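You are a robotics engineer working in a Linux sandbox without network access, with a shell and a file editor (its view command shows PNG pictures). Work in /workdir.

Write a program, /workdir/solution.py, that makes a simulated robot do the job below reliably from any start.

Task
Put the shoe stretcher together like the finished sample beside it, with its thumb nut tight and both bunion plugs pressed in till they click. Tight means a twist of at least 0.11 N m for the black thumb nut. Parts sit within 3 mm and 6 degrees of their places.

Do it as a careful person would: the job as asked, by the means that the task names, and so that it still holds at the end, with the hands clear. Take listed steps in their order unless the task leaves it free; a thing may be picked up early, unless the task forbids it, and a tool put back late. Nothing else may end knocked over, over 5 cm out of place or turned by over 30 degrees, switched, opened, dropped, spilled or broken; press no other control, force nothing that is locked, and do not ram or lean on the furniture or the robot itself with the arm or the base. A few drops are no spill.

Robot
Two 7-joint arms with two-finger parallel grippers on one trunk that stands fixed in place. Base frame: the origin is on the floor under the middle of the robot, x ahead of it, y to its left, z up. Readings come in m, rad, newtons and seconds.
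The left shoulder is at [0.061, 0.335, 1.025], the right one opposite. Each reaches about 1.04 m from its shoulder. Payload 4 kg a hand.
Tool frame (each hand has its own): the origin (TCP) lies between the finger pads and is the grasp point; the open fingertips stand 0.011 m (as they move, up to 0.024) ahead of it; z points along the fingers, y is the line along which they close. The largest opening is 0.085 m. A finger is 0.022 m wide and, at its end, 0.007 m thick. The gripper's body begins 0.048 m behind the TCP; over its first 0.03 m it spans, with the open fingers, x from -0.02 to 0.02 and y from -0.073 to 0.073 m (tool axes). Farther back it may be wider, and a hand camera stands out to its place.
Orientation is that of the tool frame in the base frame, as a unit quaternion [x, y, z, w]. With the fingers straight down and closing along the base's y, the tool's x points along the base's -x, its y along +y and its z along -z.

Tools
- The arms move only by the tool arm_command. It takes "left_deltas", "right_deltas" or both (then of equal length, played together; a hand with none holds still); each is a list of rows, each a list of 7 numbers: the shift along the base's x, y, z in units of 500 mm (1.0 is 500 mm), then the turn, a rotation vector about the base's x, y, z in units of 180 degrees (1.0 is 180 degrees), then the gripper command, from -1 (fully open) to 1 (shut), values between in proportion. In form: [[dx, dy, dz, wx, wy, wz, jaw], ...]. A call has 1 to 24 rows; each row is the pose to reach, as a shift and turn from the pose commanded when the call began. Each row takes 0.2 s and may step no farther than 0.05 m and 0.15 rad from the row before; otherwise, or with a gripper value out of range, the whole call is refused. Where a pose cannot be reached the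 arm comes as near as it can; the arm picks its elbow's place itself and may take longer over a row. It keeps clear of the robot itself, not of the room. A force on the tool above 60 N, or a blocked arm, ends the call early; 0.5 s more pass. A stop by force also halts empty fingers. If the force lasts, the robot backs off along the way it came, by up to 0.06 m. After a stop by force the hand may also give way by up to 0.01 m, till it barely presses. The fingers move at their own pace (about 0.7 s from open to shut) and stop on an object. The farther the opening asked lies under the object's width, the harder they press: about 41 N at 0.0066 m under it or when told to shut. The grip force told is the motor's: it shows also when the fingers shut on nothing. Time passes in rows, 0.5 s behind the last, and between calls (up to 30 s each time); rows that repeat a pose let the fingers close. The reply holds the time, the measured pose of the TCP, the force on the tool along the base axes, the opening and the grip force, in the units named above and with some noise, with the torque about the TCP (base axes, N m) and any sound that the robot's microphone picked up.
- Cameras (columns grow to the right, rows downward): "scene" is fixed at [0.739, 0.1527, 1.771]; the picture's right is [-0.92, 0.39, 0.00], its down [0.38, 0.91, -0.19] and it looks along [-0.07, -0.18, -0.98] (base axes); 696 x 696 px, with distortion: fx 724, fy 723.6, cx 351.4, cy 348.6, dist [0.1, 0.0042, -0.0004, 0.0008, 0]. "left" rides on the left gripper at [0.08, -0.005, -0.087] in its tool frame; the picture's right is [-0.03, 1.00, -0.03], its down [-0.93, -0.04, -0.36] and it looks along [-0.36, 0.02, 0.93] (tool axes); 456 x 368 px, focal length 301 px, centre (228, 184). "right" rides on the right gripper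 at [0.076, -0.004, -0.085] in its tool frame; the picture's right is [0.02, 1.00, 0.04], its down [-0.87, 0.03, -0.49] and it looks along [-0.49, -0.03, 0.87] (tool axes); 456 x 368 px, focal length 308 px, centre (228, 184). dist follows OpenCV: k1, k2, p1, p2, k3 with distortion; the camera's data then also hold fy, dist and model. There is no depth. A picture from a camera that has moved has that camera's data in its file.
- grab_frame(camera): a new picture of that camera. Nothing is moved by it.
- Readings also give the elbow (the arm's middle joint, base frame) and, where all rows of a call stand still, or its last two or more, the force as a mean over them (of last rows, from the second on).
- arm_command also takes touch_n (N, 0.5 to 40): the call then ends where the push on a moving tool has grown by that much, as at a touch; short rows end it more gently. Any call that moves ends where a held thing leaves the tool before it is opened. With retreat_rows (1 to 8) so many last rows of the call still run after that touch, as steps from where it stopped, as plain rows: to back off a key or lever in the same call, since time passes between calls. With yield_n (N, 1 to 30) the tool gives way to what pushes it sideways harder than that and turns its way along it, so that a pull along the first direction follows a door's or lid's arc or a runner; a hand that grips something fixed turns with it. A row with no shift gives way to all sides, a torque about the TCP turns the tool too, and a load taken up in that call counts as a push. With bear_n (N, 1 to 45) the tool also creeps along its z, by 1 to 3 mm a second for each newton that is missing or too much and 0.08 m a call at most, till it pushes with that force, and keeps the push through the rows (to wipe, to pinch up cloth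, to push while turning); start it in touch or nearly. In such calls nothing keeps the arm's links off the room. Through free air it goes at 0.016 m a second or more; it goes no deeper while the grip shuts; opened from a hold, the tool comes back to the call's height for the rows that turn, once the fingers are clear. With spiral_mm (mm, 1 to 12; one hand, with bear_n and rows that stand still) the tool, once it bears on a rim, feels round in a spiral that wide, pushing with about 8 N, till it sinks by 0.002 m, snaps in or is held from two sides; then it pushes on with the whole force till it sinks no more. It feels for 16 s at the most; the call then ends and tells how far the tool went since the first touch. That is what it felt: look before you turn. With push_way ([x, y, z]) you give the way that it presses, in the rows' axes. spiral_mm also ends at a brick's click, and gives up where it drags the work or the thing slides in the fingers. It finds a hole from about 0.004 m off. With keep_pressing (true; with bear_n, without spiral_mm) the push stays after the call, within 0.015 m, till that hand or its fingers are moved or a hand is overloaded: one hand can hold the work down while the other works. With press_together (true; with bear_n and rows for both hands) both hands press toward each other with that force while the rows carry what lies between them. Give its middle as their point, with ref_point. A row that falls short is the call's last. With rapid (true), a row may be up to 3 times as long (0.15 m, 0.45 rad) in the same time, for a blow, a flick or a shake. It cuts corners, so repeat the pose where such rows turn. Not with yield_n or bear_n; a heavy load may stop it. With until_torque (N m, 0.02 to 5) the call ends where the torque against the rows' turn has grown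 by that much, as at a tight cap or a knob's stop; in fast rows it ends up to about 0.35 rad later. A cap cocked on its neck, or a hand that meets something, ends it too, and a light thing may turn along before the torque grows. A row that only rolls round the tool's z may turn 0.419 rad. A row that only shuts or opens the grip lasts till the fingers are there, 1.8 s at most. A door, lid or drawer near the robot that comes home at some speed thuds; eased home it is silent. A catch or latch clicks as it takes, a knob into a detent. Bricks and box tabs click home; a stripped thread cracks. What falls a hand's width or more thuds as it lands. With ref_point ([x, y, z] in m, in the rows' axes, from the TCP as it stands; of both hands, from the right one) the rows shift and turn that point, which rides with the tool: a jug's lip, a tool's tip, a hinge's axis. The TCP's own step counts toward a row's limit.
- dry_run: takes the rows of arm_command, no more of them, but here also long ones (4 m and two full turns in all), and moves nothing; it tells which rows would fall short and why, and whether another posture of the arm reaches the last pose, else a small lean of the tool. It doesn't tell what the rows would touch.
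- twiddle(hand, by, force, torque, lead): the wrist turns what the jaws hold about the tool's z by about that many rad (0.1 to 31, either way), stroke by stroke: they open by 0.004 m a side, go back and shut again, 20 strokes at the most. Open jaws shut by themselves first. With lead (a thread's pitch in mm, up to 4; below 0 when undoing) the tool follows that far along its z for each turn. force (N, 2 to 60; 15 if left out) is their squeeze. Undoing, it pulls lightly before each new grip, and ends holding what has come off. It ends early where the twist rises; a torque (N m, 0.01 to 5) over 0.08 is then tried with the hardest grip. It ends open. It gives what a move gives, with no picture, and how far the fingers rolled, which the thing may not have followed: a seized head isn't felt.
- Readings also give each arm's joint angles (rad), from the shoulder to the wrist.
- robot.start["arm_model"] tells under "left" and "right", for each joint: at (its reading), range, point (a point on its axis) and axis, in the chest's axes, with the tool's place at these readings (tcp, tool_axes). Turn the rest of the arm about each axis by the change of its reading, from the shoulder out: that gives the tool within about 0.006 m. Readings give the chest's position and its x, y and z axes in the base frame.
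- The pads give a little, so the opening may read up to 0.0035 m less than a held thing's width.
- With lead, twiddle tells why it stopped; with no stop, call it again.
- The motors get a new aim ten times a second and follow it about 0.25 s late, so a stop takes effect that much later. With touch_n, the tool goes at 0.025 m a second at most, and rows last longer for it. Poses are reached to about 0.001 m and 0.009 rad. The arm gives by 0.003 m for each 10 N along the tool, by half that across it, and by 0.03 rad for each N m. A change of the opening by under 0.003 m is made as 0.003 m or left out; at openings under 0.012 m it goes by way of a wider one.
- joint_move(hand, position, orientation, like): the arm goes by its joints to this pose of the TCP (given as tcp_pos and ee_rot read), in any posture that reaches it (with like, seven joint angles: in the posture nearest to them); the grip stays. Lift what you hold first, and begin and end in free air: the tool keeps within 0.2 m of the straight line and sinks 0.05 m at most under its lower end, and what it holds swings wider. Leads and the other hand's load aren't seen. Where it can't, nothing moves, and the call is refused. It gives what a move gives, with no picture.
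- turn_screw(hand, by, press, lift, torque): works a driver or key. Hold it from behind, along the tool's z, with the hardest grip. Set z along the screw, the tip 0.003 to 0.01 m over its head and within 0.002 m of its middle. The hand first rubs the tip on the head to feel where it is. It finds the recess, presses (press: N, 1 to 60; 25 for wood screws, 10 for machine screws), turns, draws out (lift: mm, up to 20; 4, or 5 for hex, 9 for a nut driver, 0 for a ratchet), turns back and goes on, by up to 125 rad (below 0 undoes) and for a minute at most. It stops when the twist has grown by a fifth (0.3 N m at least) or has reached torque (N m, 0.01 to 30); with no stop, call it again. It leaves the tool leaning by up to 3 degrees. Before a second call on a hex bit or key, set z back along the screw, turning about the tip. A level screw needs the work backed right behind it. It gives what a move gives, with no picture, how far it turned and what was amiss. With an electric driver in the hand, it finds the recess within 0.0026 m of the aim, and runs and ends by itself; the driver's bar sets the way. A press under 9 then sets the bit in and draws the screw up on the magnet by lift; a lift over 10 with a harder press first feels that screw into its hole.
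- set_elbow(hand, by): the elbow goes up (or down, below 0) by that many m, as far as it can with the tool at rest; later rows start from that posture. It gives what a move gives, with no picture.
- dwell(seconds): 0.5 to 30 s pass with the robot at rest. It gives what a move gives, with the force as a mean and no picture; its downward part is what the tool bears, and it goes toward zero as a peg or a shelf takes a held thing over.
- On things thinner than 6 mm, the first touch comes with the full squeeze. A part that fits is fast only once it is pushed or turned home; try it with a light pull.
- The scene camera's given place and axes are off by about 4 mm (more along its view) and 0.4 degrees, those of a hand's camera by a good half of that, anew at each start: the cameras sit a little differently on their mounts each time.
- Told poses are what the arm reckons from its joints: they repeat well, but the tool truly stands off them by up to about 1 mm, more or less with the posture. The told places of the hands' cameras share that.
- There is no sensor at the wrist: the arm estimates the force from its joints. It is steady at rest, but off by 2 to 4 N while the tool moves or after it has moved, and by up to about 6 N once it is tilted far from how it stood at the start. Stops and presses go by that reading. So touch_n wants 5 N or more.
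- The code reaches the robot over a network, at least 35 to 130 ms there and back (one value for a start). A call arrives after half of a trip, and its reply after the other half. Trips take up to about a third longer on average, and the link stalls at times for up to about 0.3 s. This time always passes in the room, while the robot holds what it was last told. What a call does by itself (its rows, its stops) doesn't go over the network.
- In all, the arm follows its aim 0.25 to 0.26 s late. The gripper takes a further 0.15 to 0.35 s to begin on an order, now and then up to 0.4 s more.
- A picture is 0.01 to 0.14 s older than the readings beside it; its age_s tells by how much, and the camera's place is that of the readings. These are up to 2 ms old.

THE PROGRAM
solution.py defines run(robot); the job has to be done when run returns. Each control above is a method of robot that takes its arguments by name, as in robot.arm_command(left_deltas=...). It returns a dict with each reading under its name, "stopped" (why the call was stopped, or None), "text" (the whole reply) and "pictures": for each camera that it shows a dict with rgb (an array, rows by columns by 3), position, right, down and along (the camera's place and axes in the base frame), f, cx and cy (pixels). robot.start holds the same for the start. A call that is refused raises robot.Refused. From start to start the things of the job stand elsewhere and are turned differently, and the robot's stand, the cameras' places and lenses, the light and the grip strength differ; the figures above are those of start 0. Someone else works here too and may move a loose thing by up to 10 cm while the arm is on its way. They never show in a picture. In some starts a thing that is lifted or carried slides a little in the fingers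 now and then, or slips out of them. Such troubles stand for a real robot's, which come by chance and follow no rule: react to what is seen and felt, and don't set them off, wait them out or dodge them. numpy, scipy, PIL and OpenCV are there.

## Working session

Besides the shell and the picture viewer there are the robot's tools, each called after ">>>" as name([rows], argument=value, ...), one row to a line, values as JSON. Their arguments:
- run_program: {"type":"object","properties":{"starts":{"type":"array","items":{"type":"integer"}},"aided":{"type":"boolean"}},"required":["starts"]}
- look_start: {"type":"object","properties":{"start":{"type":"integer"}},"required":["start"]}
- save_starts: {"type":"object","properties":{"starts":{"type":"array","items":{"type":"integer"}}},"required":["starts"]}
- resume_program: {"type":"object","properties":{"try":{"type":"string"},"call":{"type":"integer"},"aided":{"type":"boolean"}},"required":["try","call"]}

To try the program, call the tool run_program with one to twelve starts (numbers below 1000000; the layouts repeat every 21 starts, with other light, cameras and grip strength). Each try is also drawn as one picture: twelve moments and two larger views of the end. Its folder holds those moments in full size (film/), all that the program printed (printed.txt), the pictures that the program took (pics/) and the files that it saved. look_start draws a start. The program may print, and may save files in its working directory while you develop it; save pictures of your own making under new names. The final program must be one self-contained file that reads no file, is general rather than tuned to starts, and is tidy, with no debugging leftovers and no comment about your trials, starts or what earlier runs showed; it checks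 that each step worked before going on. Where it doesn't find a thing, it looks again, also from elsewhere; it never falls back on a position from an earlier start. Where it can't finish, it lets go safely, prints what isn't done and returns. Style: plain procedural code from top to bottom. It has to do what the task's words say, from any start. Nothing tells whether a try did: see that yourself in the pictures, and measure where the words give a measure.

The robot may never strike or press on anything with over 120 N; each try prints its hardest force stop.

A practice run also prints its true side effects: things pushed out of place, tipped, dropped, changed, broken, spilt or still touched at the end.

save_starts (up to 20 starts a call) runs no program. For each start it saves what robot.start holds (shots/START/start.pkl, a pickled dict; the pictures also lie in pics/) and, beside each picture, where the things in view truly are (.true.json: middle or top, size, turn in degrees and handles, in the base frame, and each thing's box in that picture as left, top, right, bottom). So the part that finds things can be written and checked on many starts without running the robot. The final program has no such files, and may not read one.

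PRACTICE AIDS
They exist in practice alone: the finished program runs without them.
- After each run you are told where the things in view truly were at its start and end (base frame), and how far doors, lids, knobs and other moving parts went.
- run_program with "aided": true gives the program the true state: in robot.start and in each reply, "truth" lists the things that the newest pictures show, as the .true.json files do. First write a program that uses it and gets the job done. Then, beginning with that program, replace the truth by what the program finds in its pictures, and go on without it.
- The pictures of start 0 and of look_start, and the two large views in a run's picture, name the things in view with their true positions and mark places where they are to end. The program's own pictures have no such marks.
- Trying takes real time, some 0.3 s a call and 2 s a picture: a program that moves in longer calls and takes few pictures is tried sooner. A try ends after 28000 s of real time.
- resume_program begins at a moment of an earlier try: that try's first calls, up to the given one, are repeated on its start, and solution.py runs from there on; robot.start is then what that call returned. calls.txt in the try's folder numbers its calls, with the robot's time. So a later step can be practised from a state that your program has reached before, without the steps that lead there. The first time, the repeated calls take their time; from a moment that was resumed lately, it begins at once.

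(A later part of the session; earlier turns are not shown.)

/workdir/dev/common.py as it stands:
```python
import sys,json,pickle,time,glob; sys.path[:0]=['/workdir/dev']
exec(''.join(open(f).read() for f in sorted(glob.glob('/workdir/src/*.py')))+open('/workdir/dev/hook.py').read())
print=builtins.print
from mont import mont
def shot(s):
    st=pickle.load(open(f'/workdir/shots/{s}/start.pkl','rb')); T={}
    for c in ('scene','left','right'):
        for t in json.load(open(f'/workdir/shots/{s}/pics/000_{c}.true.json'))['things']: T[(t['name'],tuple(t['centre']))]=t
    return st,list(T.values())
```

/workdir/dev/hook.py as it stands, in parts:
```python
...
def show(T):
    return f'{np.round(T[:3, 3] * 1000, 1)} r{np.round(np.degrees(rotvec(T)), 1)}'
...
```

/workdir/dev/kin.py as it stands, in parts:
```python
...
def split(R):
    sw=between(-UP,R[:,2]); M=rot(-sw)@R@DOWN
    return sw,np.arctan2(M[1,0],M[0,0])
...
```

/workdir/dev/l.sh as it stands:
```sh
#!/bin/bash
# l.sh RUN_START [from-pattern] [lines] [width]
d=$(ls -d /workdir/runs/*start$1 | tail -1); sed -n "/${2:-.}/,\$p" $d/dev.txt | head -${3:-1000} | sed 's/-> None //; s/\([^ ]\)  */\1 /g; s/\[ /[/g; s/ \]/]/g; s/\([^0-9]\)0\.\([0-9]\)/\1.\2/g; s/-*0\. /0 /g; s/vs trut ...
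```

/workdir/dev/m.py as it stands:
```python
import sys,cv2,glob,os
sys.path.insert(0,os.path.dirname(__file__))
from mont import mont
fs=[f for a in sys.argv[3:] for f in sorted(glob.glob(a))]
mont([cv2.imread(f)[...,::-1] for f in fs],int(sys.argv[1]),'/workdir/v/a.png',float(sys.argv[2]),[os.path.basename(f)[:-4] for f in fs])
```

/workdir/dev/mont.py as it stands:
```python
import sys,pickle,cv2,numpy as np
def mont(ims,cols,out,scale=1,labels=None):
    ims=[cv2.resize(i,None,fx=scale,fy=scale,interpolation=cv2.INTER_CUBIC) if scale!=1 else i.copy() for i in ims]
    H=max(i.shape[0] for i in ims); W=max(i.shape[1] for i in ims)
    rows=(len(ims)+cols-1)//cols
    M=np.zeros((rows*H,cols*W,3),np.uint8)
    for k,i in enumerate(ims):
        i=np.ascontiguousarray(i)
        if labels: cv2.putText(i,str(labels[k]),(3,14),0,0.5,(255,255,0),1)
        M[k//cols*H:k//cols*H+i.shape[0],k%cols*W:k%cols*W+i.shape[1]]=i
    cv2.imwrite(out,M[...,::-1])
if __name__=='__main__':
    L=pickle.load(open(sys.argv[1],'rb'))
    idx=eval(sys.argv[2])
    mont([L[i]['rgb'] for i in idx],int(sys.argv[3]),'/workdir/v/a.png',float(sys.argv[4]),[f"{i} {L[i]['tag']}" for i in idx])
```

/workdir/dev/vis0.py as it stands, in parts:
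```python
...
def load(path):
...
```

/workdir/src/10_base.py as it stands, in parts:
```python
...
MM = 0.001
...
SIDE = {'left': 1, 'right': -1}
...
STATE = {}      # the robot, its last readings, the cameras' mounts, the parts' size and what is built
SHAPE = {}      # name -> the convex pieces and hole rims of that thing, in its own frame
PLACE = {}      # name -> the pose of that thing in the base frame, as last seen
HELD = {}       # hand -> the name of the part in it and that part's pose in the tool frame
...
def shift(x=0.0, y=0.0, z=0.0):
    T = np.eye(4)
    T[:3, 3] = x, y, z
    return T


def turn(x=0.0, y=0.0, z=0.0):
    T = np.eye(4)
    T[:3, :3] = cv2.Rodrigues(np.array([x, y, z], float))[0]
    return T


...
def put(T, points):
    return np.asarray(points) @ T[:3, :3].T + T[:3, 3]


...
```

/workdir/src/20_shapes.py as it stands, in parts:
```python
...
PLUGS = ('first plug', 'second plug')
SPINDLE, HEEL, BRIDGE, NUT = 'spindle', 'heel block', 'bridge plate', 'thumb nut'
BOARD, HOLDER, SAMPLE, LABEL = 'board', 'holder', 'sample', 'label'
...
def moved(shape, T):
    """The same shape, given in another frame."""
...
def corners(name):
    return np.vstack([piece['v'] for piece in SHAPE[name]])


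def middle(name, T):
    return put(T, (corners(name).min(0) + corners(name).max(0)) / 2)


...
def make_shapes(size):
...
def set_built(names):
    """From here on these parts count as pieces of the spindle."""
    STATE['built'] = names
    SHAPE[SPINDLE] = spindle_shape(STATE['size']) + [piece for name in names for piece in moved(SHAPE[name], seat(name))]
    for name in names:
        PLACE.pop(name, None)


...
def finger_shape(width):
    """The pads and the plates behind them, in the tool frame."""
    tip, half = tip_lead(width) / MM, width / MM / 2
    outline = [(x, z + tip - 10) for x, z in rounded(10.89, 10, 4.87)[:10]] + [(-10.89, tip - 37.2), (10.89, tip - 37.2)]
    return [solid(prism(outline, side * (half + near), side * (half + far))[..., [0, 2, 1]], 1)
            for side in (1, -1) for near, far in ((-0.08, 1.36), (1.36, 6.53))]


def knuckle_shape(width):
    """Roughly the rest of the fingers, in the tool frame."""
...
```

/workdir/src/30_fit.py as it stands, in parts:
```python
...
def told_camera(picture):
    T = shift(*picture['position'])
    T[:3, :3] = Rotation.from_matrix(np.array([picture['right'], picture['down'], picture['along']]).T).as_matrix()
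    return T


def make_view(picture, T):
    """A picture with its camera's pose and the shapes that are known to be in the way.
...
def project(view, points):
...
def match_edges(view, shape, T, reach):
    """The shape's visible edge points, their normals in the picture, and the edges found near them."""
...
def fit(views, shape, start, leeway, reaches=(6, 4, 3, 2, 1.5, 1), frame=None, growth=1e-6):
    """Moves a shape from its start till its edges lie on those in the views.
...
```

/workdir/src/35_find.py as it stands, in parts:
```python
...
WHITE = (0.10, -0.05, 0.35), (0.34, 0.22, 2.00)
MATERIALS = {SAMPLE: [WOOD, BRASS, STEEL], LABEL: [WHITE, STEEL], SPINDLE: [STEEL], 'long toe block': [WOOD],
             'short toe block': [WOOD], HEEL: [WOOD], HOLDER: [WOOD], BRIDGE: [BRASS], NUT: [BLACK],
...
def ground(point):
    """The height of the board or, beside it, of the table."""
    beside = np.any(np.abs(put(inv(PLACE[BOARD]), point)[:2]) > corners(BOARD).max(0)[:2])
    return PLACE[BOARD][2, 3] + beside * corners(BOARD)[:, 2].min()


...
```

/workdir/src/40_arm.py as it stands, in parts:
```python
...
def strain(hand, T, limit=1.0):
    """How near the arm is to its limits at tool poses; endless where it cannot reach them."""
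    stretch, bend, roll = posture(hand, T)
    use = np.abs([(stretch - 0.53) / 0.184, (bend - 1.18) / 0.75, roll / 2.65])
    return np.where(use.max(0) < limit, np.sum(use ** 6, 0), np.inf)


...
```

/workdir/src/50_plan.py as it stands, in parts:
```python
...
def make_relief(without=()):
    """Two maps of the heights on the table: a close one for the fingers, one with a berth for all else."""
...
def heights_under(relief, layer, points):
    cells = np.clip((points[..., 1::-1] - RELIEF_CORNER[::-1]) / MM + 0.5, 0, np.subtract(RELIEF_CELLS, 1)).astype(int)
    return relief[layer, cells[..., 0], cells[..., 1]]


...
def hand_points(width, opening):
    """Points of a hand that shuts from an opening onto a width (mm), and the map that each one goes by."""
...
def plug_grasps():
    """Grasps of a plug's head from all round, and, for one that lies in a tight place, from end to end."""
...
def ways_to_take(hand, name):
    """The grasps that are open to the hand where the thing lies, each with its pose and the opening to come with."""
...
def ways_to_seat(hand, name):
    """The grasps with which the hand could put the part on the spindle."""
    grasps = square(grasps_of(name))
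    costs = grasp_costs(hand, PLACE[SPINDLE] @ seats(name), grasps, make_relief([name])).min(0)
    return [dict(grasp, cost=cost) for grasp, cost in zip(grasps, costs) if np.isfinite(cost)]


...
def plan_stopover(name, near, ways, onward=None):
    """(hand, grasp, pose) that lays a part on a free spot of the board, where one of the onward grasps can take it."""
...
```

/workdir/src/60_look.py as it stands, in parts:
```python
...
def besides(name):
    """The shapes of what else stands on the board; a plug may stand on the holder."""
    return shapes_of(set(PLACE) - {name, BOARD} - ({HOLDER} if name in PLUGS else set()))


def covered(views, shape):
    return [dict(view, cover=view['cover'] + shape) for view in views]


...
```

```bash
cd /workdir && dev/l.sh 18 'fit_part(heel' 150 170; ls runs/020_start18 | head -80
```

```text
fit_part(heel) #153 t=257.6
 inspect(heel) #156 t=269.2
  measure(heel) -> ([586.7 278.8 740.5] r[0 0 93.9], .1501, 1) share .15 moved [-.2 0 .4] r[0 0 .4] T [59.7 3.8 7.5] o025
  measure(heel) -> ([528. 274.9 732.9] r[0 0 -132.8], .856, 1) share .86 moved [-1.9 -.3 -1.7] r[0 .1 .7] T [1. -.1 -.1] o026
 inspect -> 1
 take(left, heel, G<[8.1 0 46.] r[180 0 0.] c.0 o70>) #163 t=276.5
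  lower 8N -> False left [-.7 -.1 .5] dF [2.2 .2 1.1] #175
 take share .88 moved [.2 -.6 .4] r[0 0 .4] T [.4 .1 .2] o027
 put_on(left, [-125.5 0 0.] r[0 0 -0.]) #177 t=297.3
  check_hold(left) share .87 moved [.5 0 -.3] r[-.1 -.2 .4] T [-.2 -.4 .3] o028
  check_hold(left) share .86 moved [0 0 .3] r[0 .2 .1] T [.1 -.4 1.3] o029
  sight_spindle() share .56 moved [2.3 1.7 -.6] r[0 0 -.5] T [.2 -1.4 1.7] o030
  lower 10N -> False left [.2 -.1 -.5] dF [1. 1.3 1.7] #186
  check_hold(left) share .87 moved [0 0 -.1] r[0 -.1 -0.] T [0 -.9 .9] o031
  sight_spindle() -> RAISED share .47 moved [.3 .1 -0.] r[0 0 0.] T [.3 -1.7 1.7] o032
 put_on -> RAISED
fit_part -> RAISED
heel: the spindle has been moved
recover() #187 t=307.9
 plan_stopover(heel, [528. 274.9 732.9] r[0 0 -132.8]) -> (left, G<[8.2 0 46.6] r[-180 .5 .2] c.0 o0>, [526.7 283.2 734.6] r[0 0 -26.3])
 lay_down(left, [526.7 283.2 734.6] r[0 0 -26.3]) #187 t=307.9
  lower 6N -> True left [-.1 .1 2.1] dF [-.2 .5 2.2] #191
fit_part(heel) #196 t=327.9
 note_missing((spindle, heel)) +spindle [656. 19.]
 inspect(spindle) #197 t=327.9
  measure(spindle) -> ([656.3 19.9 735.2] r[0 0 -85.4], .7458, 1) share .75 moved [-.7 .1 .6] r[0 0 .8] T [-.5 -1.6 2.2] o033
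  measure(spindle) -> ([656.4 19.9 735.2] r[0 0 -85.4], .7465, 1) share .75 moved [0 0 0.] r[0 0 -0.] T [-.5 -1.6 2.2] o034
 inspect -> 1
 inspect(heel) #204 t=337.0
  measure(heel) -> ([526.5 283.5 733.] r[0 0 -26.2], .9035, 1) share .90 moved [0 0 -0.] r[0 0 -0.] T [.5 -.5 0.] o035
 inspect -> 1
 take(left, heel, G<[8.1 0 46.] r[180 0 0.] c.0 o70>) #211 t=346.4
  lower 8N -> False left [-.2 -.4 -.6] dF [-.5 -.7 .5] #221
 take share .85 moved [0 -.1 -.1] r[0 0 -.4] T [.4 -.5 -.1] o036
 put_on(left, [-125.5 0 -0.] r[0 0 -0.]) #223 t=365.6
  check_hold(left) share .84 moved [.1 0 .3] r[-.2 0 .1] T [.3 .2 .2] o037
  check_hold(left) share .90 moved [.1 -.1 0.] r[0 -.2 .1] T [.2 .1 .1] o038
  sight_spindle() share .52 moved [.3 -.1 .7] r[0 0 -.9] T [.2 -1.8 2.8] o039
  lower 10N -> False left [.8 .3 -.4] dF [-.7 .4 1.2] #232
  check_hold(left) share .88 moved [0 0 -0.] r[0 0 -0.] T [.1 -.1 .8] o040
  sight_spindle() -> RAISED share .49 moved [.2 .2 -0.] r[0 0 0.] T [.5 -2. 2.8] o041
 put_on -> RAISED
fit_part -> RAISED
heel: the spindle has been moved
recover() #233 t=376.1
 plan_stopover(heel, [526.5 283.5 733.] r[0 0 -26.2]) -> (left, G<[8.1 0 45.] r[-179.7 -.5 .1] c.0 o0>, [526.6 284.4 734.6] r[0 0 -26.2])
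 lay_down(left, [526.6 284.4 734.6] r[0 0 -26.2]) #233 t=376.1
  lower 6N -> True left [.7 -.1 1.8] dF [.3 -1. 1.7] #237
fit_part(heel) #242 t=396.3
 note_missing((spindle, heel)) +spindle [656. 19.]
 inspect(spindle) #243 t=396.3
  measure(spindle) -> ([656.1 19.9 735.2] r[0 0 -85.4], .7542, 1) share .75 moved [-.7 -.2 .6] r[0 0 .9] T [-.7 -1.6 2.2] o042
  measure(spindle) -> ([656.1 19.9 735.2] r[0 0 -85.4], .7526, 1) share .75 moved [0 0 0.] r[0 0 -0.] T [-.8 -1.6 2.2] o043
 inspect -> 1
 inspect(heel) #250 t=405.2
  measure(heel) -> ([527.4 284.1 733.1] r[0 0 -25.9], .9127, 1) share .91 moved [.2 .1 -.3] r[.1 0 .2] T [.4 .1 .1] o044
 inspect -> 1
 take(left, heel, G<[8.1 0 46.] r[180 0 0.] c.0 o70>) #257 t=414.6
  lower 8N -> False left [-.6 -.2 -.3] dF [0 .3 1.2] #269
 take share .84 moved [0 0 -.1] r[0 0 -.2] T [.4 .1 -0.] o045
 put_on(left, [-125.5 0 0.] r[0 0 0.]) #271 t=436.0
  check_hold(left) share .81 moved [-.1 0 .2] r[-.3 0 -0.] T [.3 .2 .6] o046
   #273 arm_command left [578.5 206.6 814.3] r[-158.5 84.8 .4] F[-.1 1.8 .1] M[-.28 -.03 .08] q[-.035 .833 -.471 1.487 .436 .932 .414] ['stopped in row 5 (left hand): the
  FOLLOW left at [578.5 206.6 814.3] r[-158.5 84.8 .4] [.54 1.04 .21] goal [621.6 135.3 824.8] r[-132.1 122. -0.] [.6 1.16 .74] [-.035 .833 -.471 1.487 .436 .932 .414]
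 put_on -> RAISED
fit_part -> RAISED
heel: the left arm was stopped: stopped in row 5 (left hand): the held thing left the tool; the commanded pose is now the measured one
recover() #273 t=438.0
fit_part(heel) #275 t=443.5
 note_missing((spindle, heel)) +heel block [547. 251.]
 inspect(heel) #276 t=443.5
  measure(heel) -> ([547.9 252.6 733.2] r[0 0 -39.9], .8781, 1) share .88 moved [0 0 -0.] r[0 0 -.1] T [-.1 -.4 .2] o047
 inspect -> 1
 take(left, heel, G<[8.1 0 46.] r[180 0 0.] c.0 o70>) #284 t=453.2
  lower 8N -> False left [.3 .2 .4] dF [-.4 2.9 1.] #296
 take share .87 moved [.1 0 -0.] r[0 0 -.3] T [-.1 -.5 .2] o048
 put_on(left, [-125.5 0 0.] r[0 0 0.]) #298 t=473.9
  check_hold(left) share .86 moved [0 -.1 .3] r[-.3 0 -.1] T [.6 -.5 -.1] o049
  check_hold(left) share .57 moved [-4.1 -.1 -1.4] r[.1 -2.9 0.] T [0 -.1 1.7] o050
  sight_spindle() share .52 moved [2.2 2.8 -.9] r[0 0 -.7] T [.2 -1.2 1.3] o051
  lower 10N -> False left [.3 -.8 .4] dF [1. -1.1 -.4] #307
  check_hold(left) share .88 moved [0 0 .1] r[0 0 0.] T [.2 -.5 1.3] o052
  sight_spindle() -> RAISED share .45 moved [.3 .2 0.] r[0 0 -0.] T [.4 -1.5 1.3] o053
 put_on -> RAISED
fit_part -> RAISED
heel: the spindle has been moved
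recover() #308 t=483.8
 plan_stopover(heel, [547.9 252.6 733.2] r[0 0 -39.9]) -> (left, G<[14.6 .1 46.8] r[-179.9 -.3 4.4] c.0 o0>, [553.6 260.4 734.6] r[0 0 -26.1])
 lay_down(left, [553.6 260.4 734.6] r[0 0 -26.1]) #308 t=483.8
  lower 6N -> False left [.4 -.4 1.9] dF [.2 -2. 2.9] #312
fit_part(heel) #316 t=502.6
 note_missing((spindle, heel)) +spindle [656. 19.]
 inspect(spindle) #317 t=502.6
  measure(spindle) -> ([656.3 20.1 735.] r[0 0 -85.4], .7489, 1) share .75 moved [0 0 0.] r[0 0 -0.] T [-.6 -1.4 2.] o054
  measure(spindle) -> ([656.3 20.1 735.] r[0 0 -85.4], .7516, 1) share .75 moved [0 0 0.] r[0 0 -0.] T [-.6 -1.4 2.] o055
 inspect -> 1
 inspect(heel) #324 t=511.4
  measure(heel) -> ([553.7 259.7 733.3] r[0 0 -25.6], .9117, 1) share .91 moved [0 0 0.] r[0 0 .1] T [-.3 -.3 .3] o056
 inspect -> 1
 take(left, heel, G<[8.1 0 46.] r[180 0 0.] c.0 o70>) #331 t=520.9
  lower 8N -> False left [-.1 -.4 -.3] dF [-.6 -1.6 .5] #340
 take share .86 moved [.3 .4 -.2] r[0 0 -.5] T [.2 -.1 .2] o057
 put_on(left, [-125.5 0 0.] r[0 0 -0.]) #342 t=539.7
  check_hold(left) share .85 moved [-.8 .1 .1] r[0 -.1 .1] T [1. -.4 .7] o058
  check_hold(left) share .90 moved [0 0 .1] r[.1 0 0.] T [.3 .3 1.] o059
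  sight_spindle() share .53 moved [-.1 .2 -.7] r[0 0 -.7] T [.3 -1.2 1.4] o060
  lower 10N -> False left [0 .1 -.3] dF [-.3 -1.3 .1] #351
  check_hold(left) share .86 moved [0 0 -.2] r[0 -.1 -0.] T [0 -.4 .7] o061
  sight_spindle() -> RAISED share .46 moved [.1 .4 -0.] r[0 0 -0.] T [.8 -1.2 1.4] o062
 put_on -> RAISED
fit_part -> RAISED
heel: the spindle has been moved
recover() #352 t=549.9
 plan_stopover(heel, [553.7 259.7 733.3] r[0 0 -25.6]) -> (left, G<[9.1 .1 45.6] r[179.8 .1 -.2] c.0 o0>, [553.1 259.4 734.6] r[0 0 -26.1])
 lay_down(left, [553.1 259.4 734.6] r[0 0 -26.1]) #352 t=549.9
   #354 arm_command left [561.1 254.9 844.5] r[175.1 -39.7 -.7] F[-.3 .4 -.4] M[-.11 -.1 -.13] q[-.176 .754 -.536 1.559 .433 .958 -.049] ['stopped in row 10 (left hand): 
  FOLLOW left at [561.1 254.9 844.5] r[175.1 -39.7 -.7] [.53 1.06 -.24] goal [561.3 255.5 844.6] r[175.2 -40.6 -.3] [.52 1.05 -.24] [-.176 .754 -.536 1.559 .433 .958 -.04
 lay_down -> RAISED
 lower 6N -> True left [-.3 0 20.9] dF [1.1 .4 -.4] #355
fit_part(heel) #359 t=570.2
 forget_moved() -heel
 note_missing((spindle, heel)) +spindle [656. 19.]
fit_part -> RAISED
heel: the heel block is nowhere to be seen
recover() #386 t=614.1
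fit_part(heel) #387 t=617.7
fit_part -> RAISED
heel: the heel block is nowhere to be seen
recover() #413 t=659.6
fit_part(heel) #414 t=663.1
fit_part -> RAISED
heel: the heel block is nowhere to be seen
recover() #440 t=704.8
fit_part(heel) #441 t=708.4
fit_part -> RAISED
heel: the heel block is nowhere to be seen
recover() #467 t=750.0
recover() #468 t=753.5
Not done: heel, bridge plate, thumb nut, tightening, first plug, second plug
END calls 468 clock 753.5 real 748
calls.txt
dev.txt
film
film.png
o001_measure.jpg
o002_measure.jpg
o003_measure.jpg
o004_take.jpg
o005_check_hold.jpg
o006_check_hold.jpg
o007_sight_spindle.jpg
o008_check_hold.jpg
o009_sight_spindle.jpg
o010_sight_spindle.jpg
o011_off_seat.jpg
o012_measure.jpg
o013_take.jpg
o014_measure.jpg
o015_measure.jpg
o016_measure.jpg
o017_take.jpg
o018_check_hold.jpg
o019_check_hold.jpg
o020_sight_spindle.jpg
o021_check_hold.jpg
o022_sight_spindle.jpg
o023_sight_spindle.jpg
o024_off_seat.jpg
o025_measure.jpg
o026_measure.jpg
o027_take.jpg
o028_check_hold.jpg
o029_check_hold.jpg
o030_sight_spindle.jpg
o031_check_hold.jpg
o032_sight_spindle.jpg
o033_measure.jpg
o034_measure.jpg
o035_measure.jpg
o036_take.jpg
o037_check_hold.jpg
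o038_check_hold.jpg
o039_sight_spindle.jpg
o040_check_hold.jpg
o041_sight_spindle.jpg
o042_measure.jpg
o043_measure.jpg
o044_measure.jpg
o045_take.jpg
o046_check_hold.jpg
o047_measure.jpg
o048_take.jpg
o049_check_hold.jpg
o050_check_hold.jpg
o051_sight_spindle.jpg
o052_check_hold.jpg
o053_sight_spindle.jpg
o054_measure.jpg
o055_measure.jpg
o056_measure.jpg
o057_take.jpg
o058_check_hold.jpg
o059_check_hold.jpg
o060_sight_spindle.jpg
o061_check_hold.jpg
o062_sight_spindle.jpg
pics
printed.txt
solution.py
state0015.pkl
state0067.pkl
state0094.pkl
state0153.pkl
state0196.pkl
state0242.pkl
state0275.pkl
state0316.pkl
state0359.pkl
state0387.pkl
state0414.pkl
```

```bash
cd /workdir && python3 dev/m.py 2 0.8 runs/020_start18/o030* runs/020_start18/o032* runs/020_start18/o033* runs/020_start18/o002*; ls runs/020_start18/pics | tail -12
```

```text
498_right.json
498_right.png
500_right.json
500_right.png
503_left.json
503_left.png
505_left.json
505_left.png
509_right.json
509_right.png
511_right.json
511_right.png
```

View /workdir/v/a.png

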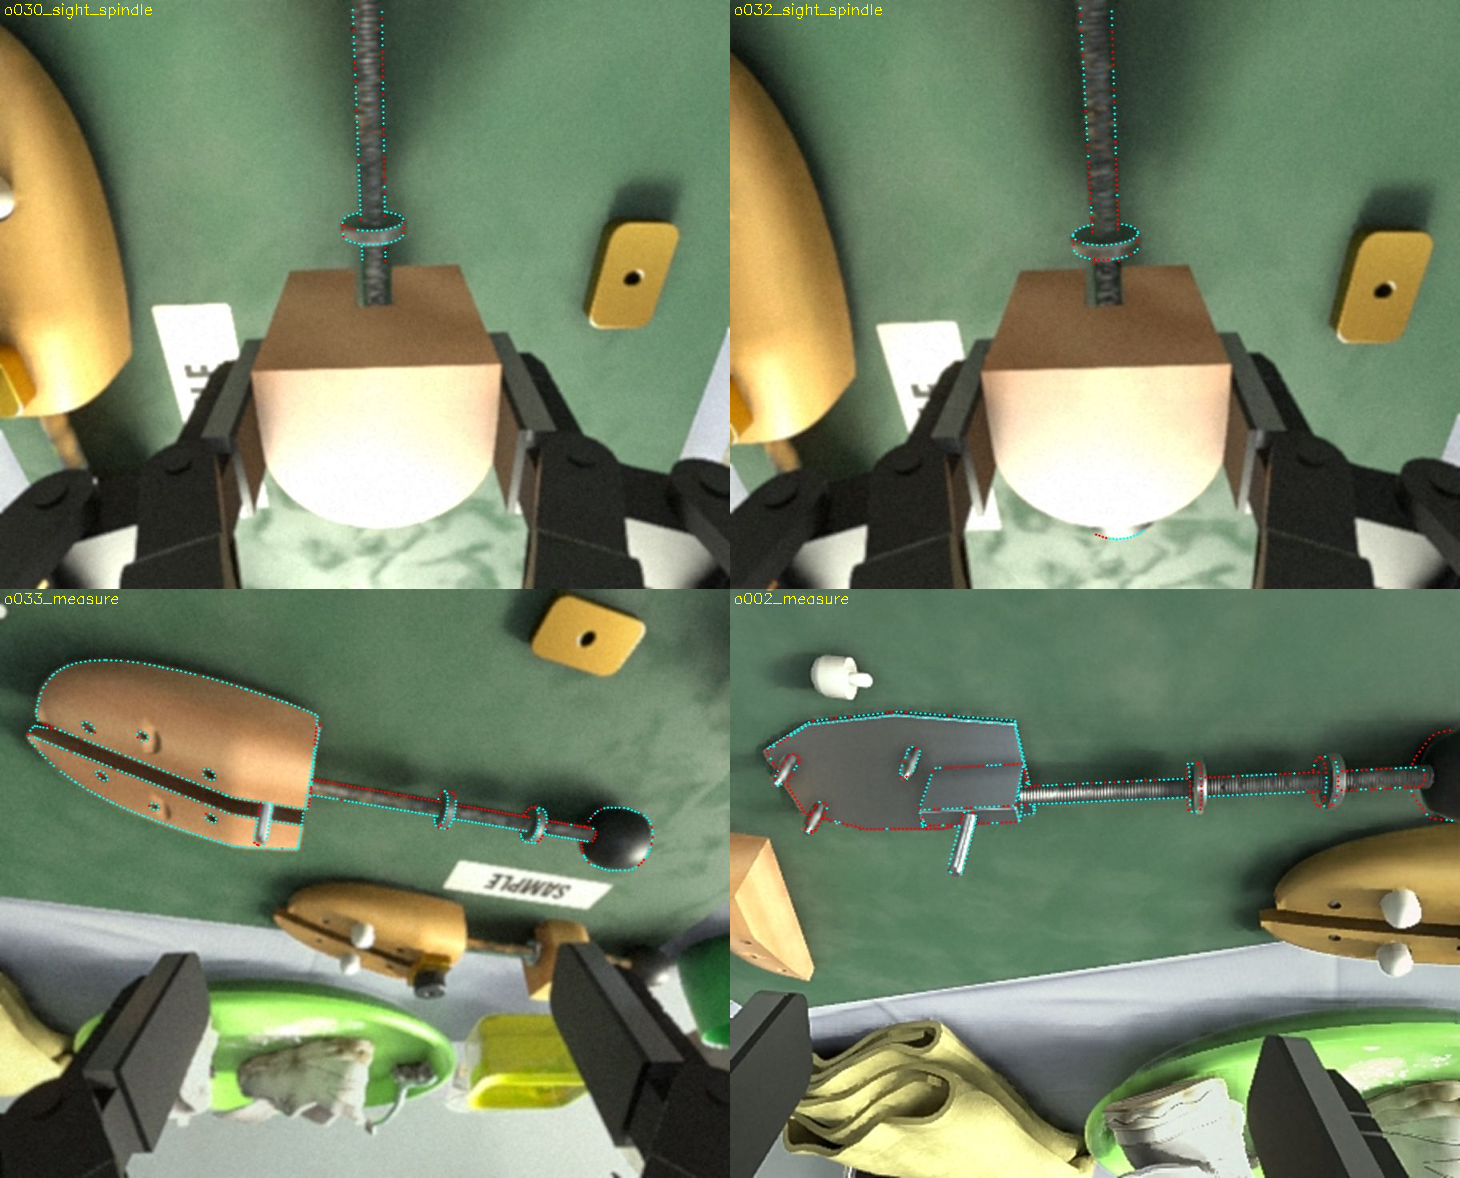

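```bash
cd /workdir && dev/l.sh 18 . 12 170; dev/l.sh 15 . 8 170; cat > /tmp/a.py <<'E'
exec(open('dev/common.py').read())
for s in (15,18,0,1,2,3,19):
    st,T=shot(s)
    print(s, [(t['name'][:12], np.round(np.array(t['size'])*1000,1).tolist()) for t in T if any(k in t['name'] for k in ('spindle','long','heel','nut','bridge'))])
print([t for t in T if 'spindle' in t['name']])
E
python3 /tmp/a.py
```

```text
size_up() #0 t=.0
 note_missing((spindle)) +sample [781. 160.] +label [714. 218.] +spindle [669. -86.] +long [624. -288.] +short toe [754. -257.] +heel block [583. 275.] +holder [557. -89.
 inspect(spindle) #6 t=9.3
  measure(spindle) -> ([673.7 -82. 731.5] r[0 0 -96.8], .3901, 1.006) share .39 moved [0 .2 -0.] r[0 0 -0.] T [-3.1 -5.7 -1.5] o001
  measure(spindle) -> ([673.7 -78.2 734.6] r[0 0 -98.7], .6797, 1.014) share .70 moved [-3.6 .1 2.4] r[0 0 -1.9] T [-.5 -2.5 .9] o002
 inspect -> 1.014
 note_missing((sample, label, holder)) +sample [787. 165.] +label [721. 224.] +long [628. -280.] +short toe [758. -249.] +heel block [590 281.] +holder [563. -81.] +bridg
fit_part(long) #15 t=30.4
 inspect(long) #16 t=30.4
  measure(long) -> ([629.3 -278.5 734.6] r[0 0 61.3], .9384, 1) share .94 moved [1.5 -.2 .1] r[-.3 -.2 -.7] T [.1 -1.2 1.6] o003
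 inspect -> 1
 take(right, long, G<[-8.5 10.1 30.] r[-178. 0 26.9] c.5 o56>) #22 t=41.7
size_up() #0 t=.0
 note_missing((spindle)) +sample [802. 152.] +label [745. 218.] +spindle [666. -14.] +long [686. -255.] +short toe [568. -230.] +heel block [674. 303.] +holder [552. -57.
 inspect(spindle) #6 t=10.0
  measure(spindle) -> ([666.1 -17.6 741.] r[0 0 -96.], .706, .9827) share .71 moved [3.8 .5 11.] r[0 0 .3] T [.6 -.3 -0.] o001
  measure(spindle) -> ([665.9 -17.6 741.3] r[0 0 -96.], .7052, .9811) share .71 moved [0 -.2 .3] r[0 0 -0.] T [.4 -.3 .3] o002
 inspect -> .9811
 note_missing((sample, label, holder)) +sample [800 147.] +label [744. 211.] +long [687. -256.] +short toe [570 -231.] +heel block [673. 296.] +holder [553. -61.] +bridge
fit_part(long) #15 t=30.6
15 [('stretcher sp', [309.0, 66.0, 63.0]), ('long toe blo', [137.0, 36.0, 39.0]), ('brass bridge', [24.0, 43.0, 8.0]), ('heel block', [47.0, 51.0, 49.0]), ('black thumb ', [24.0, 24.0, 13.0])]
18 [('stretcher sp', [322.0, 68.0, 65.0]), ('long toe blo', [142.0, 38.0, 41.0]), ('brass bridge', [25.0, 45.0, 9.0]), ('heel block', [49.0, 53.0, 51.0]), ('black thumb ', [25.0, 25.0, 14.0])]
0 [('stretcher sp', [308.0, 65.0, 63.0]), ('long toe blo', [136.0, 36.0, 39.0]), ('brass bridge', [24.0, 43.0, 8.0]), ('heel block', [47.0, 50.0, 49.0]), ('black thumb ', [24.0, 24.0, 13.0])]
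1 [('stretcher sp', [311.0, 66.0, 63.0]), ('long toe blo', [138.0, 37.0, 40.0]), ('brass bridge', [25.0, 43.0, 8.0]), ('heel block', [47.0, 51.0, 49.0]), ('black thumb ', [25.0, 25.0, 13.0])]
2 [('stretcher sp', [320.0, 68.0, 65.0]), ('long toe blo', [141.0, 38.0, 41.0]), ('brass bridge', [25.0, 45.0, 9.0]), ('heel block', [48.0, 52.0, 50.0]), ('black thumb ', [25.0, 25.0, 14.0])]
3 [('stretcher sp', [322.0, 68.0, 65.0]), ('long toe blo', [142.0, 38.0, 41.0]), ('brass bridge', [25.0, 45.0, 9.0]), ('heel block', [49.0, 53.0, 51.0]), ('black thumb ', [25.0, 25.0, 14.0])]
19 [('stretcher sp', [309.0, 66.0, 63.0]), ('long toe blo', [137.0, 36.0, 39.0]), ('brass bridge', [24.0, 43.0, 8.0]), ('heel block', [47.0, 51.0, 49.0]), ('black thumb ', [24.0, 24.0, 13.0])]
[{'name': 'stretcher spindle', 'centre': [0.666, -0.103, 0.769], 'size': [0.309, 0.066, 0.063], 'yaw': -89.0, 'tilt': 0, 'foot_top_z': [0.738, 0.801], 'box': [310, 249, 456, 301]}]
```

```bash
cd /workdir && dev/l.sh 15 'fit_part(first plug' 400 130 | grep -n -E "lower 12N|off_seat ->|press|fit_part\(|take\(|put_on\(|heard" | head -48; ls runs
```

```text
1:fit_part(first plug) #492 t=1077.3
6: take(right, first plug, G<[18.8 0 11.1] r[0 -109.5 -0.] c.3 o33>) #502 t=1093.8
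9: put_on(right, [56.4 21.6 29.6] r[0 0 15.]) #517 t=1119.6
16:  lower 12N -> True left [-.1 -.2 20.3] dF [-.3 1.5 .7] #532
19:  lower 12N -> True left [.5 .2 20.7] dF [-.1 -.2 1.] #539
22:  lower 12N -> True left [.2 -.2 20.9] dF [-.8 -.4 .5] #546
25:  lower 12N -> True left [-.4 .1 21.1] dF [-.2 .2 .8] #553
28:  lower 12N -> True left [-.5 -.3 21.2] dF [0 .2 .5] #560
31:  lower 12N -> True left [.7 -.2 21.3] dF [0 .9 .2] #567
39:fit_part(first plug) #576 t=1194.4
43: take(right, first plug, G<[18.8 0 11.1] r[0 -109.5 -0.] c.3 o33>) #585 t=1204.1
46: put_on(right, [56.4 21.6 29.6] r[0 0 15.]) #599 t=1225.2
53:  lower 12N -> True left [.2 .3 19.9] dF [-.5 .1 1.8] #614
56:  lower 12N -> True left [.7 -.2 19.9] dF [.2 .7 .3] #621
59:  lower 12N -> True left [.9 -.7 19.6] dF [.7 .1 .6] #628
62:  lower 12N -> True left [0 -.5 20.1] dF [.1 -.2 1.4] #634
65:  lower 12N -> True left [-.2 -.3 20.4] dF [-.1 -.4 .7] #641
68:  lower 12N -> True left [.4 -.1 20.4] dF [-.1 .3 1.8] #648
76:fit_part(first plug) #657 t=1298.5
80: take(right, first plug, G<[18.7 0 12.7] r[0 -114.1 -0.] c.4 o33>) #666 t=1308.1
83: put_on(right, [56.4 21.6 29.6] r[0 0 0.]) #680 t=1328.9
90:  lower 12N -> True left [.4 -.1 19.2] dF [.6 -.3 1.1] #697
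93:  lower 12N -> True left [-.4 0 19.5] dF [.6 0 1.4] #704
96:  lower 12N -> True left [0 .2 19.3] dF [-.2 .6 1.6] #711
99:  lower 12N -> True left [.3 0 19.7] dF [-.3 2. .9] #718
102:  lower 12N -> True left [.1 -.1 19.6] dF [.2 -.1 2.] #725
105:  lower 12N -> True left [0 0 19.2] dF [.9 -.3 .7] #732
113:fit_part(first plug) #742 t=1405.1
117: take(right, first plug, G<[18.7 0 12.7] r[0 -114.1 -0.] c.4 o33>) #751 t=1414.7
120: put_on(right, [56.4 21.6 29.6] r[0 0 0.]) #763 t=1433.4
127:  lower 12N -> True left [0 -.2 18.6] dF [-.6 .6 -.2] #780
130: off_seat -> [.1 .1 6.7] r[-.5 -.7 -.9] share .92 moved [.1 .1 -1.3] r[-.5 -.7 -.9] T [.2 -.2 .4] o133
131: press_home(first plug, [.1 .1 6.7] r[-.5 -.7 -.9]) #790 t=1471.4
134:  press(right, 48, .01272) -> True
135: press_home -> True
138: off_seat -> [.1 .2 -.3] r[.5 1.6 -0.] share .96 moved [.1 .2 -.3] r[.5 1.6 -0.] T [.2 -.3 -0.] o136
140:fit_part(second plug) #821 t=1519.0
146:  take(left, spindle, G<[-68.7 0 34.4] r[180 0 0.] c.2 o26>) #831 t=1536.8
151:fit_part(second plug) #851 t=1572.1
160:  take(left, spindle, G<[-68.7 0 34.4] r[180 0 0.] c.1 o26>) #869 t=1599.2
165:fit_part(second plug) #888 t=1632.8
175:  take(left, spindle, G<[-68.7 0 34.4] r[180 0 0.] c.1 o26>) #906 t=1663.3
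180:fit_part(second plug) #925 t=1696.9
189:  take(left, spindle, G<[-68.7 0 34.4] r[180 0 0.] c.1 o26>) #943 t=1724.1
194:fit_part(second plug) #962 t=1757.6
204:  take(left, spindle, G<[-68.7 0 34.4] r[180 0 0.] c.0 o26>) #980 t=1787.3
209:fit_part(second plug) #997 t=1818.9
219:  take(left, spindle, G<[-68.7 0 34.4] r[180 0 0.] c.0 o26>) #1015 t=1848.7
003_start25
004_start0
005_start12
006_start12
006_start33
007_start19
007_start7
008_start19
009_start19
010_start19
011_start7
012_start7
013_start7
014_start7
015_start7
016_start19
017_start19
018_start19
019_start15
020_start15
020_start18
```

```bash
cd /workdir && for r in 012_start7 014_start7 016_start19 017_start19 018_start19; do echo == $r; f=runs/$r/dev.txt; [ -f $f ] || f=runs/$r/printed.txt; grep -v '^   #' $f | grep -i -E "plug|proud|seat|rel" | cut -c1-150 | head -9; done; dev/l.sh 15 'fit_part(first plug' 400 130 | sed -n '9,19p;120,127p'
```

```text
== 012_start7
[{'name': 'white bunion plug', 'centre': [0.577, -0.072, 0.73], 'size': [0.015, 0.015, 0.021], 'yaw': 23.0, 'tilt': 90, 'foot_top_z': [0.72, 0.741]}, 
plug [-0.3  0.4  1.2] r[0.  0.1 0. ] 0.8724711175664519
inhand first plug [ 0.1  0.1 -0.1] r[ 0.1 -0.   0. ] 0.97
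inhand first plug [-0.  -0.1  0.1] r[-0. -0. -0.] 0.9
inhand first plug [-0. -0.  0.] r[-0.  0. -0.] 0.81
[{'name': 'white bunion plug', 'centre': [0.7, -0.191, 0.763], 'size': [0.015, 0.015, 0.021], 'yaw': -171.0, 'tilt': 1, 'foot_top_z': [0.753, 0.774]},
[{'name': 'white bunion plug', 'centre': [0.701, -0.191, 0.763], 'size': [0.015, 0.015, 0.021], 'yaw': -171.0, 'tilt': 0, 'foot_top_z': [0.753, 0.774]
[{'name': 'white bunion plug', 'centre': [0.701, -0.19, 0.763], 'size': [0.015, 0.015, 0.021], 'yaw': -171.0, 'tilt': 1, 'foot_top_z': [0.753, 0.774]}
[{'name': 'white bunion plug', 'centre': [0.7, -0.19, 0.762], 'size': [0.015, 0.015, 0.021], 'yaw': -171.0, 'tilt': 4, 'foot_top_z': [0.751, 0.773]}, 
== 014_start7
[{'name': 'white bunion plug', 'centre': [0.7, -0.191, 0.76], 'size': [0.015, 0.015, 0.021], 'yaw': -172.0, 'tilt': 6, 'foot_top_z': [0.749, 0.772]}]
[{'name': 'white bunion plug', 'centre': [0.701, -0.19, 0.756], 'size': [0.015, 0.015, 0.021], 'yaw': -172.0, 'tilt': 5, 'foot_top_z': [0.745, 0.767]}
== 016_start19
== 017_start19
== 018_start19
 put_on(right, [56.4 21.6 29.6] r[0 0 15.]) #517 t=1119.6
  check_hold(right) share .91 moved [.1 0 -.1] r[0 0 -0.] T [.5 -.5 .9] o076
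  check_hold(right) share .96 moved [.1 0 .2] r[0 -.1 -0.] T [.4 -.5 .4] o077
  sight_spindle() share .71 moved [-.6 -.3 -1.2] r[0 0 .1] T [.1 .9 .1] o078
  lower 10N -> False left [.1 .5 -.9] dF [.5 -2.1 .4] #526
  check_hold(right) share .86 moved [.1 0 .1] r[0 -.1 -0.] T [.1 -.6 .2] o079
  sight_spindle() share .73 moved [0 -.1 -0.] r[0 0 .1] T [-.1 .9 .1] o080
  lower 12N -> True left [-.1 -.2 20.3] dF [-.3 1.5 .7] #532
  check_hold(right) share .82 moved [.1 0 .2] r[0 -.1 0.] T [.3 -.1 .1] o081
  sight_spindle() share .71 moved [-.7 .1 0.] r[0 0 -.1] T [.1 1.6 .1] o082
  lower 12N -> True left [.5 .2 20.7] dF [-.1 -.2 1.] #539
 put_on(right, [56.4 21.6 29.6] r[0 0 0.]) #763 t=1433.4
  check_hold(right) share .84 moved [.1 0 -.1] r[0 0 0.] T [.1 -.4 .6] o127
  check_hold(right) share .94 moved [0 0 .1] r[0 -.1 -0.] T [.5 0 -.6] o128
  sight_spindle() share .64 moved [.2 -.4 .2] r[0 0 -0.] T [.5 -.2 1.2] o129
  lower 10N -> False left [-.2 -.2 -.2] dF [-.4 -.3 .2] #774
  check_hold(right) share .82 moved [0 0 0.] r[0 -.1 0.] T [0 -.7 -.3] o130
  sight_spindle() share .64 moved [-.1 -.1 0.] r[0 0 -0.] T [.4 -.1 1.2] o131
  lower 12N -> True left [0 -.2 18.6] dF [-.6 .6 -.2] #780
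```

```bash
cd /workdir && head -c 600 runs/020_start18/pics/010_right.json; echo; ls runs/020_start18/pics | grep png | head -60 | tr '\n' ' '; head -14 runs/020_start18/calls.txt | cut -c1-100
```

```text
{"position": [0.5071, -0.0202, 0.952], "right": [0.2435, 0.969, -0.0423], "down": [0.646, -0.1295, 0.7523], "along": [0.7234, -0.2105, -0.6575], "f": 359.7, "cx": 228.0, "cy": 184.0, "age_s": 0.042}
000_left.png 000_right.png 000_scene.png 002_left.png 005_right.png 006_scene.png 007_scene.png 010_right.png 012_right.png 014_right.png 017_scene.png 018_scene.png 019_scene.png 021_right.png 023_right.png 026_right.png 029_right.png 031_right.png 033_right.png 044_right.png 051_right.png 055_right.png 058_right.png 062_right.png 075_right.png 079_right.png 082_right.png 085_scene.png 087_right.png 089_right.png 092_right.png 097_left.png 099_left.png 101_left.png 118_scene.png 121_left.png 123_left.png 125_left.png 129_right.png 131_right.png 133_right.png 135_right.png 138_right.png 140_right.png 150_right.png 152_right.png 155_right.png 159_right.png 162_right.png 174_right.png 177_right.png 180_right.png 184_scene.png 187_left.png 189_left.png 191_left.png 193_left.png 195_left.png 198_left.png 207_left.png 1 2.8 s arm_command
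2 2.9 s grab_frame
3 9.3 s arm_command
4 9.3 s grab_frame
5 12.7 s grab_frame
6 12.9 s grab_frame
7 21.3 s arm_command
8 21.4 s grab_frame
9 22.9 s arm_command
10 23.0 s grab_frame
11 24.3 s arm_command
12 24.4 s grab_frame
13 30.4 s arm_command
14 30.4 s grab_frame
```

```bash
cd /workdir && cat >> dev/common.py <<'E'
from PIL import Image
def load_state(run, n=None):
    f = sorted(glob.glob(f'/workdir/runs/{run}/state*.pkl'))[0] if n is None else f'/workdir/runs/{run}/state{n:04d}.pkl'
    S, P, H = pickle.load(open(f, 'rb')); STATE.update(S); PLACE.clear(); HELD.clear(); HELD.update(H)
    make_shapes(S['size']); set_built(S['built']); PLACE.update(P)
def pic(run, n, width=0.085):
    f = glob.glob(f'/workdir/runs/{run}/pics/{n:03d}_*.png')[0]; hand = f[:-4].split('_')[-1]
    p = {k: np.array(v) if isinstance(v, list) else v for k, v in json.load(open(f[:-4] + '.json')).items()}; p['rgb'] = np.array(Image.open(f).convert('RGB'))
    if hand == 'scene': return make_view(p, STATE['scene error'] @ told_camera(p))
    T = told_camera(p) @ inv(STATE['told mount'][hand]); fingers = moved(finger_shape(width) + knuckle_shape(width), T)
    return dict(make_view(p, T @ STATE['mount'][hand]), tool=T, fingers=fingers, cover=fingers)
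E
cat > /tmp/a.py <<'E'
exec(open('dev/common.py').read())
run='020_start18'
def grow(name,ids,T):
    views=[pic(run,n) for n in ids]; out=[]; s0=STATE['size']; built=STATE['built']
    for k in range(3):
        T,sh,g=fit(covered(views,besides(name)),SHAPE[name],T,[5*MM]*3+[0,0,.1],(8,5,3,2,1.5,1,1),growth=.025)
        make_shapes(STATE['size']*g); set_built(built); out.append(f'{STATE["size"]:.4f}/{sh:.2f}/z{T[2,3]*1000:.1f}')
    print(name,ids,out); 
    if name==SPINDLE:
        for piece in SHAPE[name][:11]:
            r=[]
            for v in views:
                m=match_edges(dict(v,cover=v['cover']+moved([p for p in SHAPE[name] if p is not piece],T)),[piece],T,2)
                if m:
                    c=project(v,put(T,piece['v'].mean(0))); px=project(v,m[0]); sg=np.sign(np.sum((px-c)*m[1],1)); d=norm(m[0]-v['T'][:3,3],axis=1)/v['f']*1000
                    ok=m[3]>.5; r+=list((m[2]*sg*d)[ok])
            if r: print('  ',np.round(piece['v'].mean(0)*1000),len(r),np.round(np.percentile(r,[25,50,75]),2))
    make_shapes(s0); set_built(built)
load_state(run,15)
grow(SPINDLE,(10,12,14),PLACE[SPINDLE]); grow('long toe block',(21,23,26),PLACE['long toe block']); grow('long toe block',(29,31,33),PLACE['long toe block']);grow('long toe block',(21,23,26,29,31,33),PLACE['long toe block'])
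load_state(run,153)
H=shift(.528,.2749,.7329)@turn(z=np.radians(-132.8))
grow(HEEL,(187,189,191),H); grow(HEEL,(193,195,198),H); grow(SPINDLE,(174,177,180),PLACE[SPINDLE]); 
E
python3 /tmp/a.py
```

```text
spindle (10, 12, 14) ['1.0189/0.70/z733.9', '1.0194/0.70/z733.8', '1.0193/0.70/z733.8']
   [44. -0.  1.] 483 [-0.05  0.09  0.28]
   [ 0.  0. 17.] 197 [-0.13  0.14  0.4 ]
   [-0. -0. 53.] 80 [-0.71 -0.25 -0.05]
   [28. 15. 14.] 10 [-0.45 -0.14  0.27]
   [ 28. -15.  14.] 48 [-0.73 -0.07  0.48]
   [86. 15. 14.] 37 [-0.34  0.22  0.42]
   [ 86. -15.  14.] 33 [-0.72 -0.01  0.3 ]
   [-107.   -0.   20.] 414 [-0.15  0.13  0.68]
   [-98.  -0.  20.] 91 [-0.14  0.16  0.33]
   [-154.   -0.   20.] 97 [-0.3   0.06  0.37]
   [-209.   -0.   20.] 68 [-0.44  0.06  0.43]
long toe block (21, 23, 26) ['1.0219/0.93/z733.5', '1.0228/0.92/z733.4', '1.0227/0.93/z733.4']
long toe block (29, 31, 33) ['1.0146/0.90/z733.6', '1.0145/0.89/z733.6', '1.0145/0.90/z733.6']
long toe block (21, 23, 26, 29, 31, 33) ['1.0143/0.69/z734.7', '1.0143/0.69/z734.7', '1.0143/0.69/z734.7']
heel block (187, 189, 191) ['1.0209/0.94/z732.3', '1.0213/0.94/z732.3', '1.0213/0.94/z732.3']
heel block (193, 195, 198) ['1.0158/0.88/z733.0', '1.0159/0.88/z733.0', '1.0159/0.88/z733.0']
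spindle (174, 177, 180) ['1.0234/0.80/z734.7', '1.0235/0.80/z734.7', '1.0234/0.80/z734.7']
   [44.  0.  1.] 32 [-0.59 -0.55 -0.33]
   [ 0.  0. 17.] 77 [-0.75 -0.54  0.04]
   [-0. -0. 54.] 77 [-0.58 -0.33  0.16]
   [-108.   -0.   20.] 85 [-0.74  0.3   0.93]
   [-99.  -0.  20.] 51 [-0.53 -0.25  0.93]
   [-154.   -0.   20.] 51 [-0.56  0.13  0.91]
   [-210.   -0.   20.] 48 [-0.95 -0.32  0.53]
```

```bash
cd /workdir && dev/l.sh 15 'fit_part(second plug' 22 170 | grep -E "measure|plan_|note"; cat > /tmp/a.py <<'E'
exec(open('dev/common.py').read())
run='020_start15'
load_state(run,851)
for k,v in PLACE.items(): print(k,show(v))
name=PLUGS[1]
for hand in SIDE: print(hand,len(ways_to_take(hand,name)),len(ways_to_seat(hand,name)))
r=make_relief()[0]; im=np.clip((r-PLACE[BOARD][2,3]+.015)*3000,0,255).astype(np.uint8)
cv2.imwrite('v/a.png',im[400:1000,150:600].T[::-1,::-1])
print(put(PLACE[name], corners(name))[:, 2].min() - ground(middle(name, PLACE[name])))
E
python3 /tmp/a.py
```

```text
  measure(second plug) -> ([642.1 -164.7 748.7] r[96.6 44.1 -100.], .8917, 1) share .89 moved [.2 4.9 -.6] r[-.3 -1.8 -.4] T [.1 -.1 -.2] o137
  plan_slide(second plug) -> (left, G<[-68.7 0 34.4] r[180 0 0.] c.2 o26>, [645. -13.3 742.5] r[0 0 -97.5])
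  measure(spindle) -> ([646.2 -15.1 742.7] r[0 0 -96.9], .8313, 1) share .83 moved [0 0 -0.] r[0 0 -.1] T [-.4 .2 1.7] o139
  measure(second plug) -> ([642.2 -164.7 748.4] r[96.9 43.2 -98.9], .8986, 1) share .90 moved [.3 .1 -.1] r[-.2 .2 .8] T [.1 -.1 -.5] o140
  plan_slide(second plug) -> (left, G<[-68.7 0 34.4] r[180 0 0.] c.1 o26>, [646.2 4.9 742.7] r[0 0 -96.9])
board [670.   13.3 741.3] r[  0.    0.  -94.1]
sample [802.3 146.5 741.3] r[ -0.   -0.  -93.5]
label [738.4 209.3 741.3] r[ -0.    0.  -95.8]
holder [552.2 -59.  741.3] r[ -0.    0.  -93.9]
second plug [ 642.1 -164.7  748.7] r[ 96.7  43.7 -99.7]
spindle [646.3 -13.7 740.5] r[  0.1  -0.  -97. ]
left 2 7
right 27 10
-0.00022947591150535018
```

View /workdir/v/a.png

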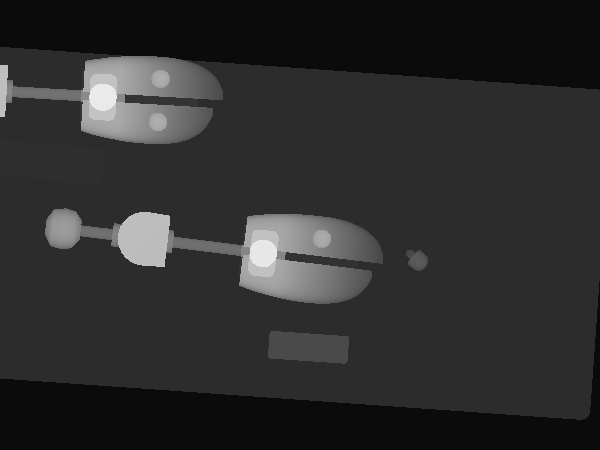

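```bash
cd /workdir && cat > /tmp/a.py <<'E'
exec(open('dev/common.py').read())
run='020_start15'
load_state(run,851)
name=PLUGS[1]
ways={h:ways_to_take(h,name) for h in SIDE}; on={h:ways_to_seat(h,name) for h in SIDE}
f=lambda g:(int(np.degrees(np.arctan2(-g['T'][0,2],-g['T'][2,2]))),round(g['cost'],1))
for h in SIDE: print(h,'take',[f(g) for g in ways[h]],'\n seat',[f(g) for g in on[h]])
t=time.time(); print(plan_stopover(name,PLACE[name],ways,on),time.time()-t)
print(len(plug_grasps()),[f(g) for g in plug_grasps()])
E
python3 /tmp/a.py | sed 's/np.float64//g; s/[(),]//g'
```

```text
left take [-90 4.0 -90 4.6] 
 seat [0 0.9 22 0.6 65 1.3 70 1.2 70 1.3 75 1.2 75 1.2]
right take [-65 1.3 -65 1.1 -65 0.7 -70 0.8 -70 0.7 -70 0.5 -70 0.2 -75 0.5 -75 0.5 -75 0.4 -75 0.3 -75 0.0 -90 0.0 -90 0.0 -90 0.0 -90 0.0 -90 0.0 -110 0.8 -110 0.9 -110 1.1 -110 1.3 -90 3.0 -90 3.6 -90 3.6 -90 3.1 -90 3.7 -90 3.6] 
 seat [0 0.5 22 0.6 65 0.8 65 1.0 70 0.9 70 0.8 70 1.0 75 0.9 75 0.8 75 0.7]
None 0.28716182708740234
56 [0 0.5 22 0.6 134 0.5 -134 0.5 134 0.1 134 0.1 -134 0.1 -134 0.1 65 0.5 -65 0.5 65 0.4 -65 0.4 65 -0.0 -65 -0.0 70 0.5 -70 0.5 70 0.4 -70 0.4 70 0.3 -70 0.3 70 -0.0 -70 -0.0 75 0.5 -75 0.5 75 0.4 -75 0.4 75 0.3 -75 0.3 75 0.2 -75 0.2 75 -0.0 -75 -0.0 90 -0.0 -90 -0.0 90 -0.0 -90 -0.0 90 -0.0 -90 -0.0 90 -0.0 -90 -0.0 90 -0.0 -90 -0.0 110 -0.0 -110 -0.0 110 0.1 -110 0.1 110 0.2 -110 0.2 110 0.3 -110 0.3 -90 3.0 -90 3.6 -90 3.6 -90 3.0 -90 3.6 -90 3.6]
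```

```bash
cd /workdir && cat > /tmp/a.py <<'E'
exec(open('dev/common.py').read())
run='020_start15'
load_state(run,851)
name=PLUGS[1]
ways={h:ways_to_take(h,name) for h in SIDE}; on={h:ways_to_seat(h,name) for h in SIDE}
_b=best_carry; L=[]
def best_carry(*a):
    r=_b(*a); L.append((a[1][0],r)); return r
print(plan_stopover(name,PLACE[name],ways,on)); print(len(L), sum(r is not None for _,r in L))
T=shift(z=-2*MM)@L[0][0]; print(show(T)); relief=make_relief([name])
for g in on['right']:
    p,l=hand_points(15,39); p=put(T@g['T'],p); c=(p[:,2]-heights_under(relief,l,p))*1000
    print(np.round(strain('right',T@g['T']),1), c[l==0].min().round(1), c[l==1].min().round(1), (T@g['T'])[2,2].round(2))
E
python3 /tmp/a.py
```

```text
None
0 0Traceback (most recent call last):
  File "/tmp/a.py", line 10, in <module>
    T=shift(z=-2*MM)@L[0][0]; print(show(T)); relief=make_relief([name])
                     ~^^^
IndexError: list index out of range
```

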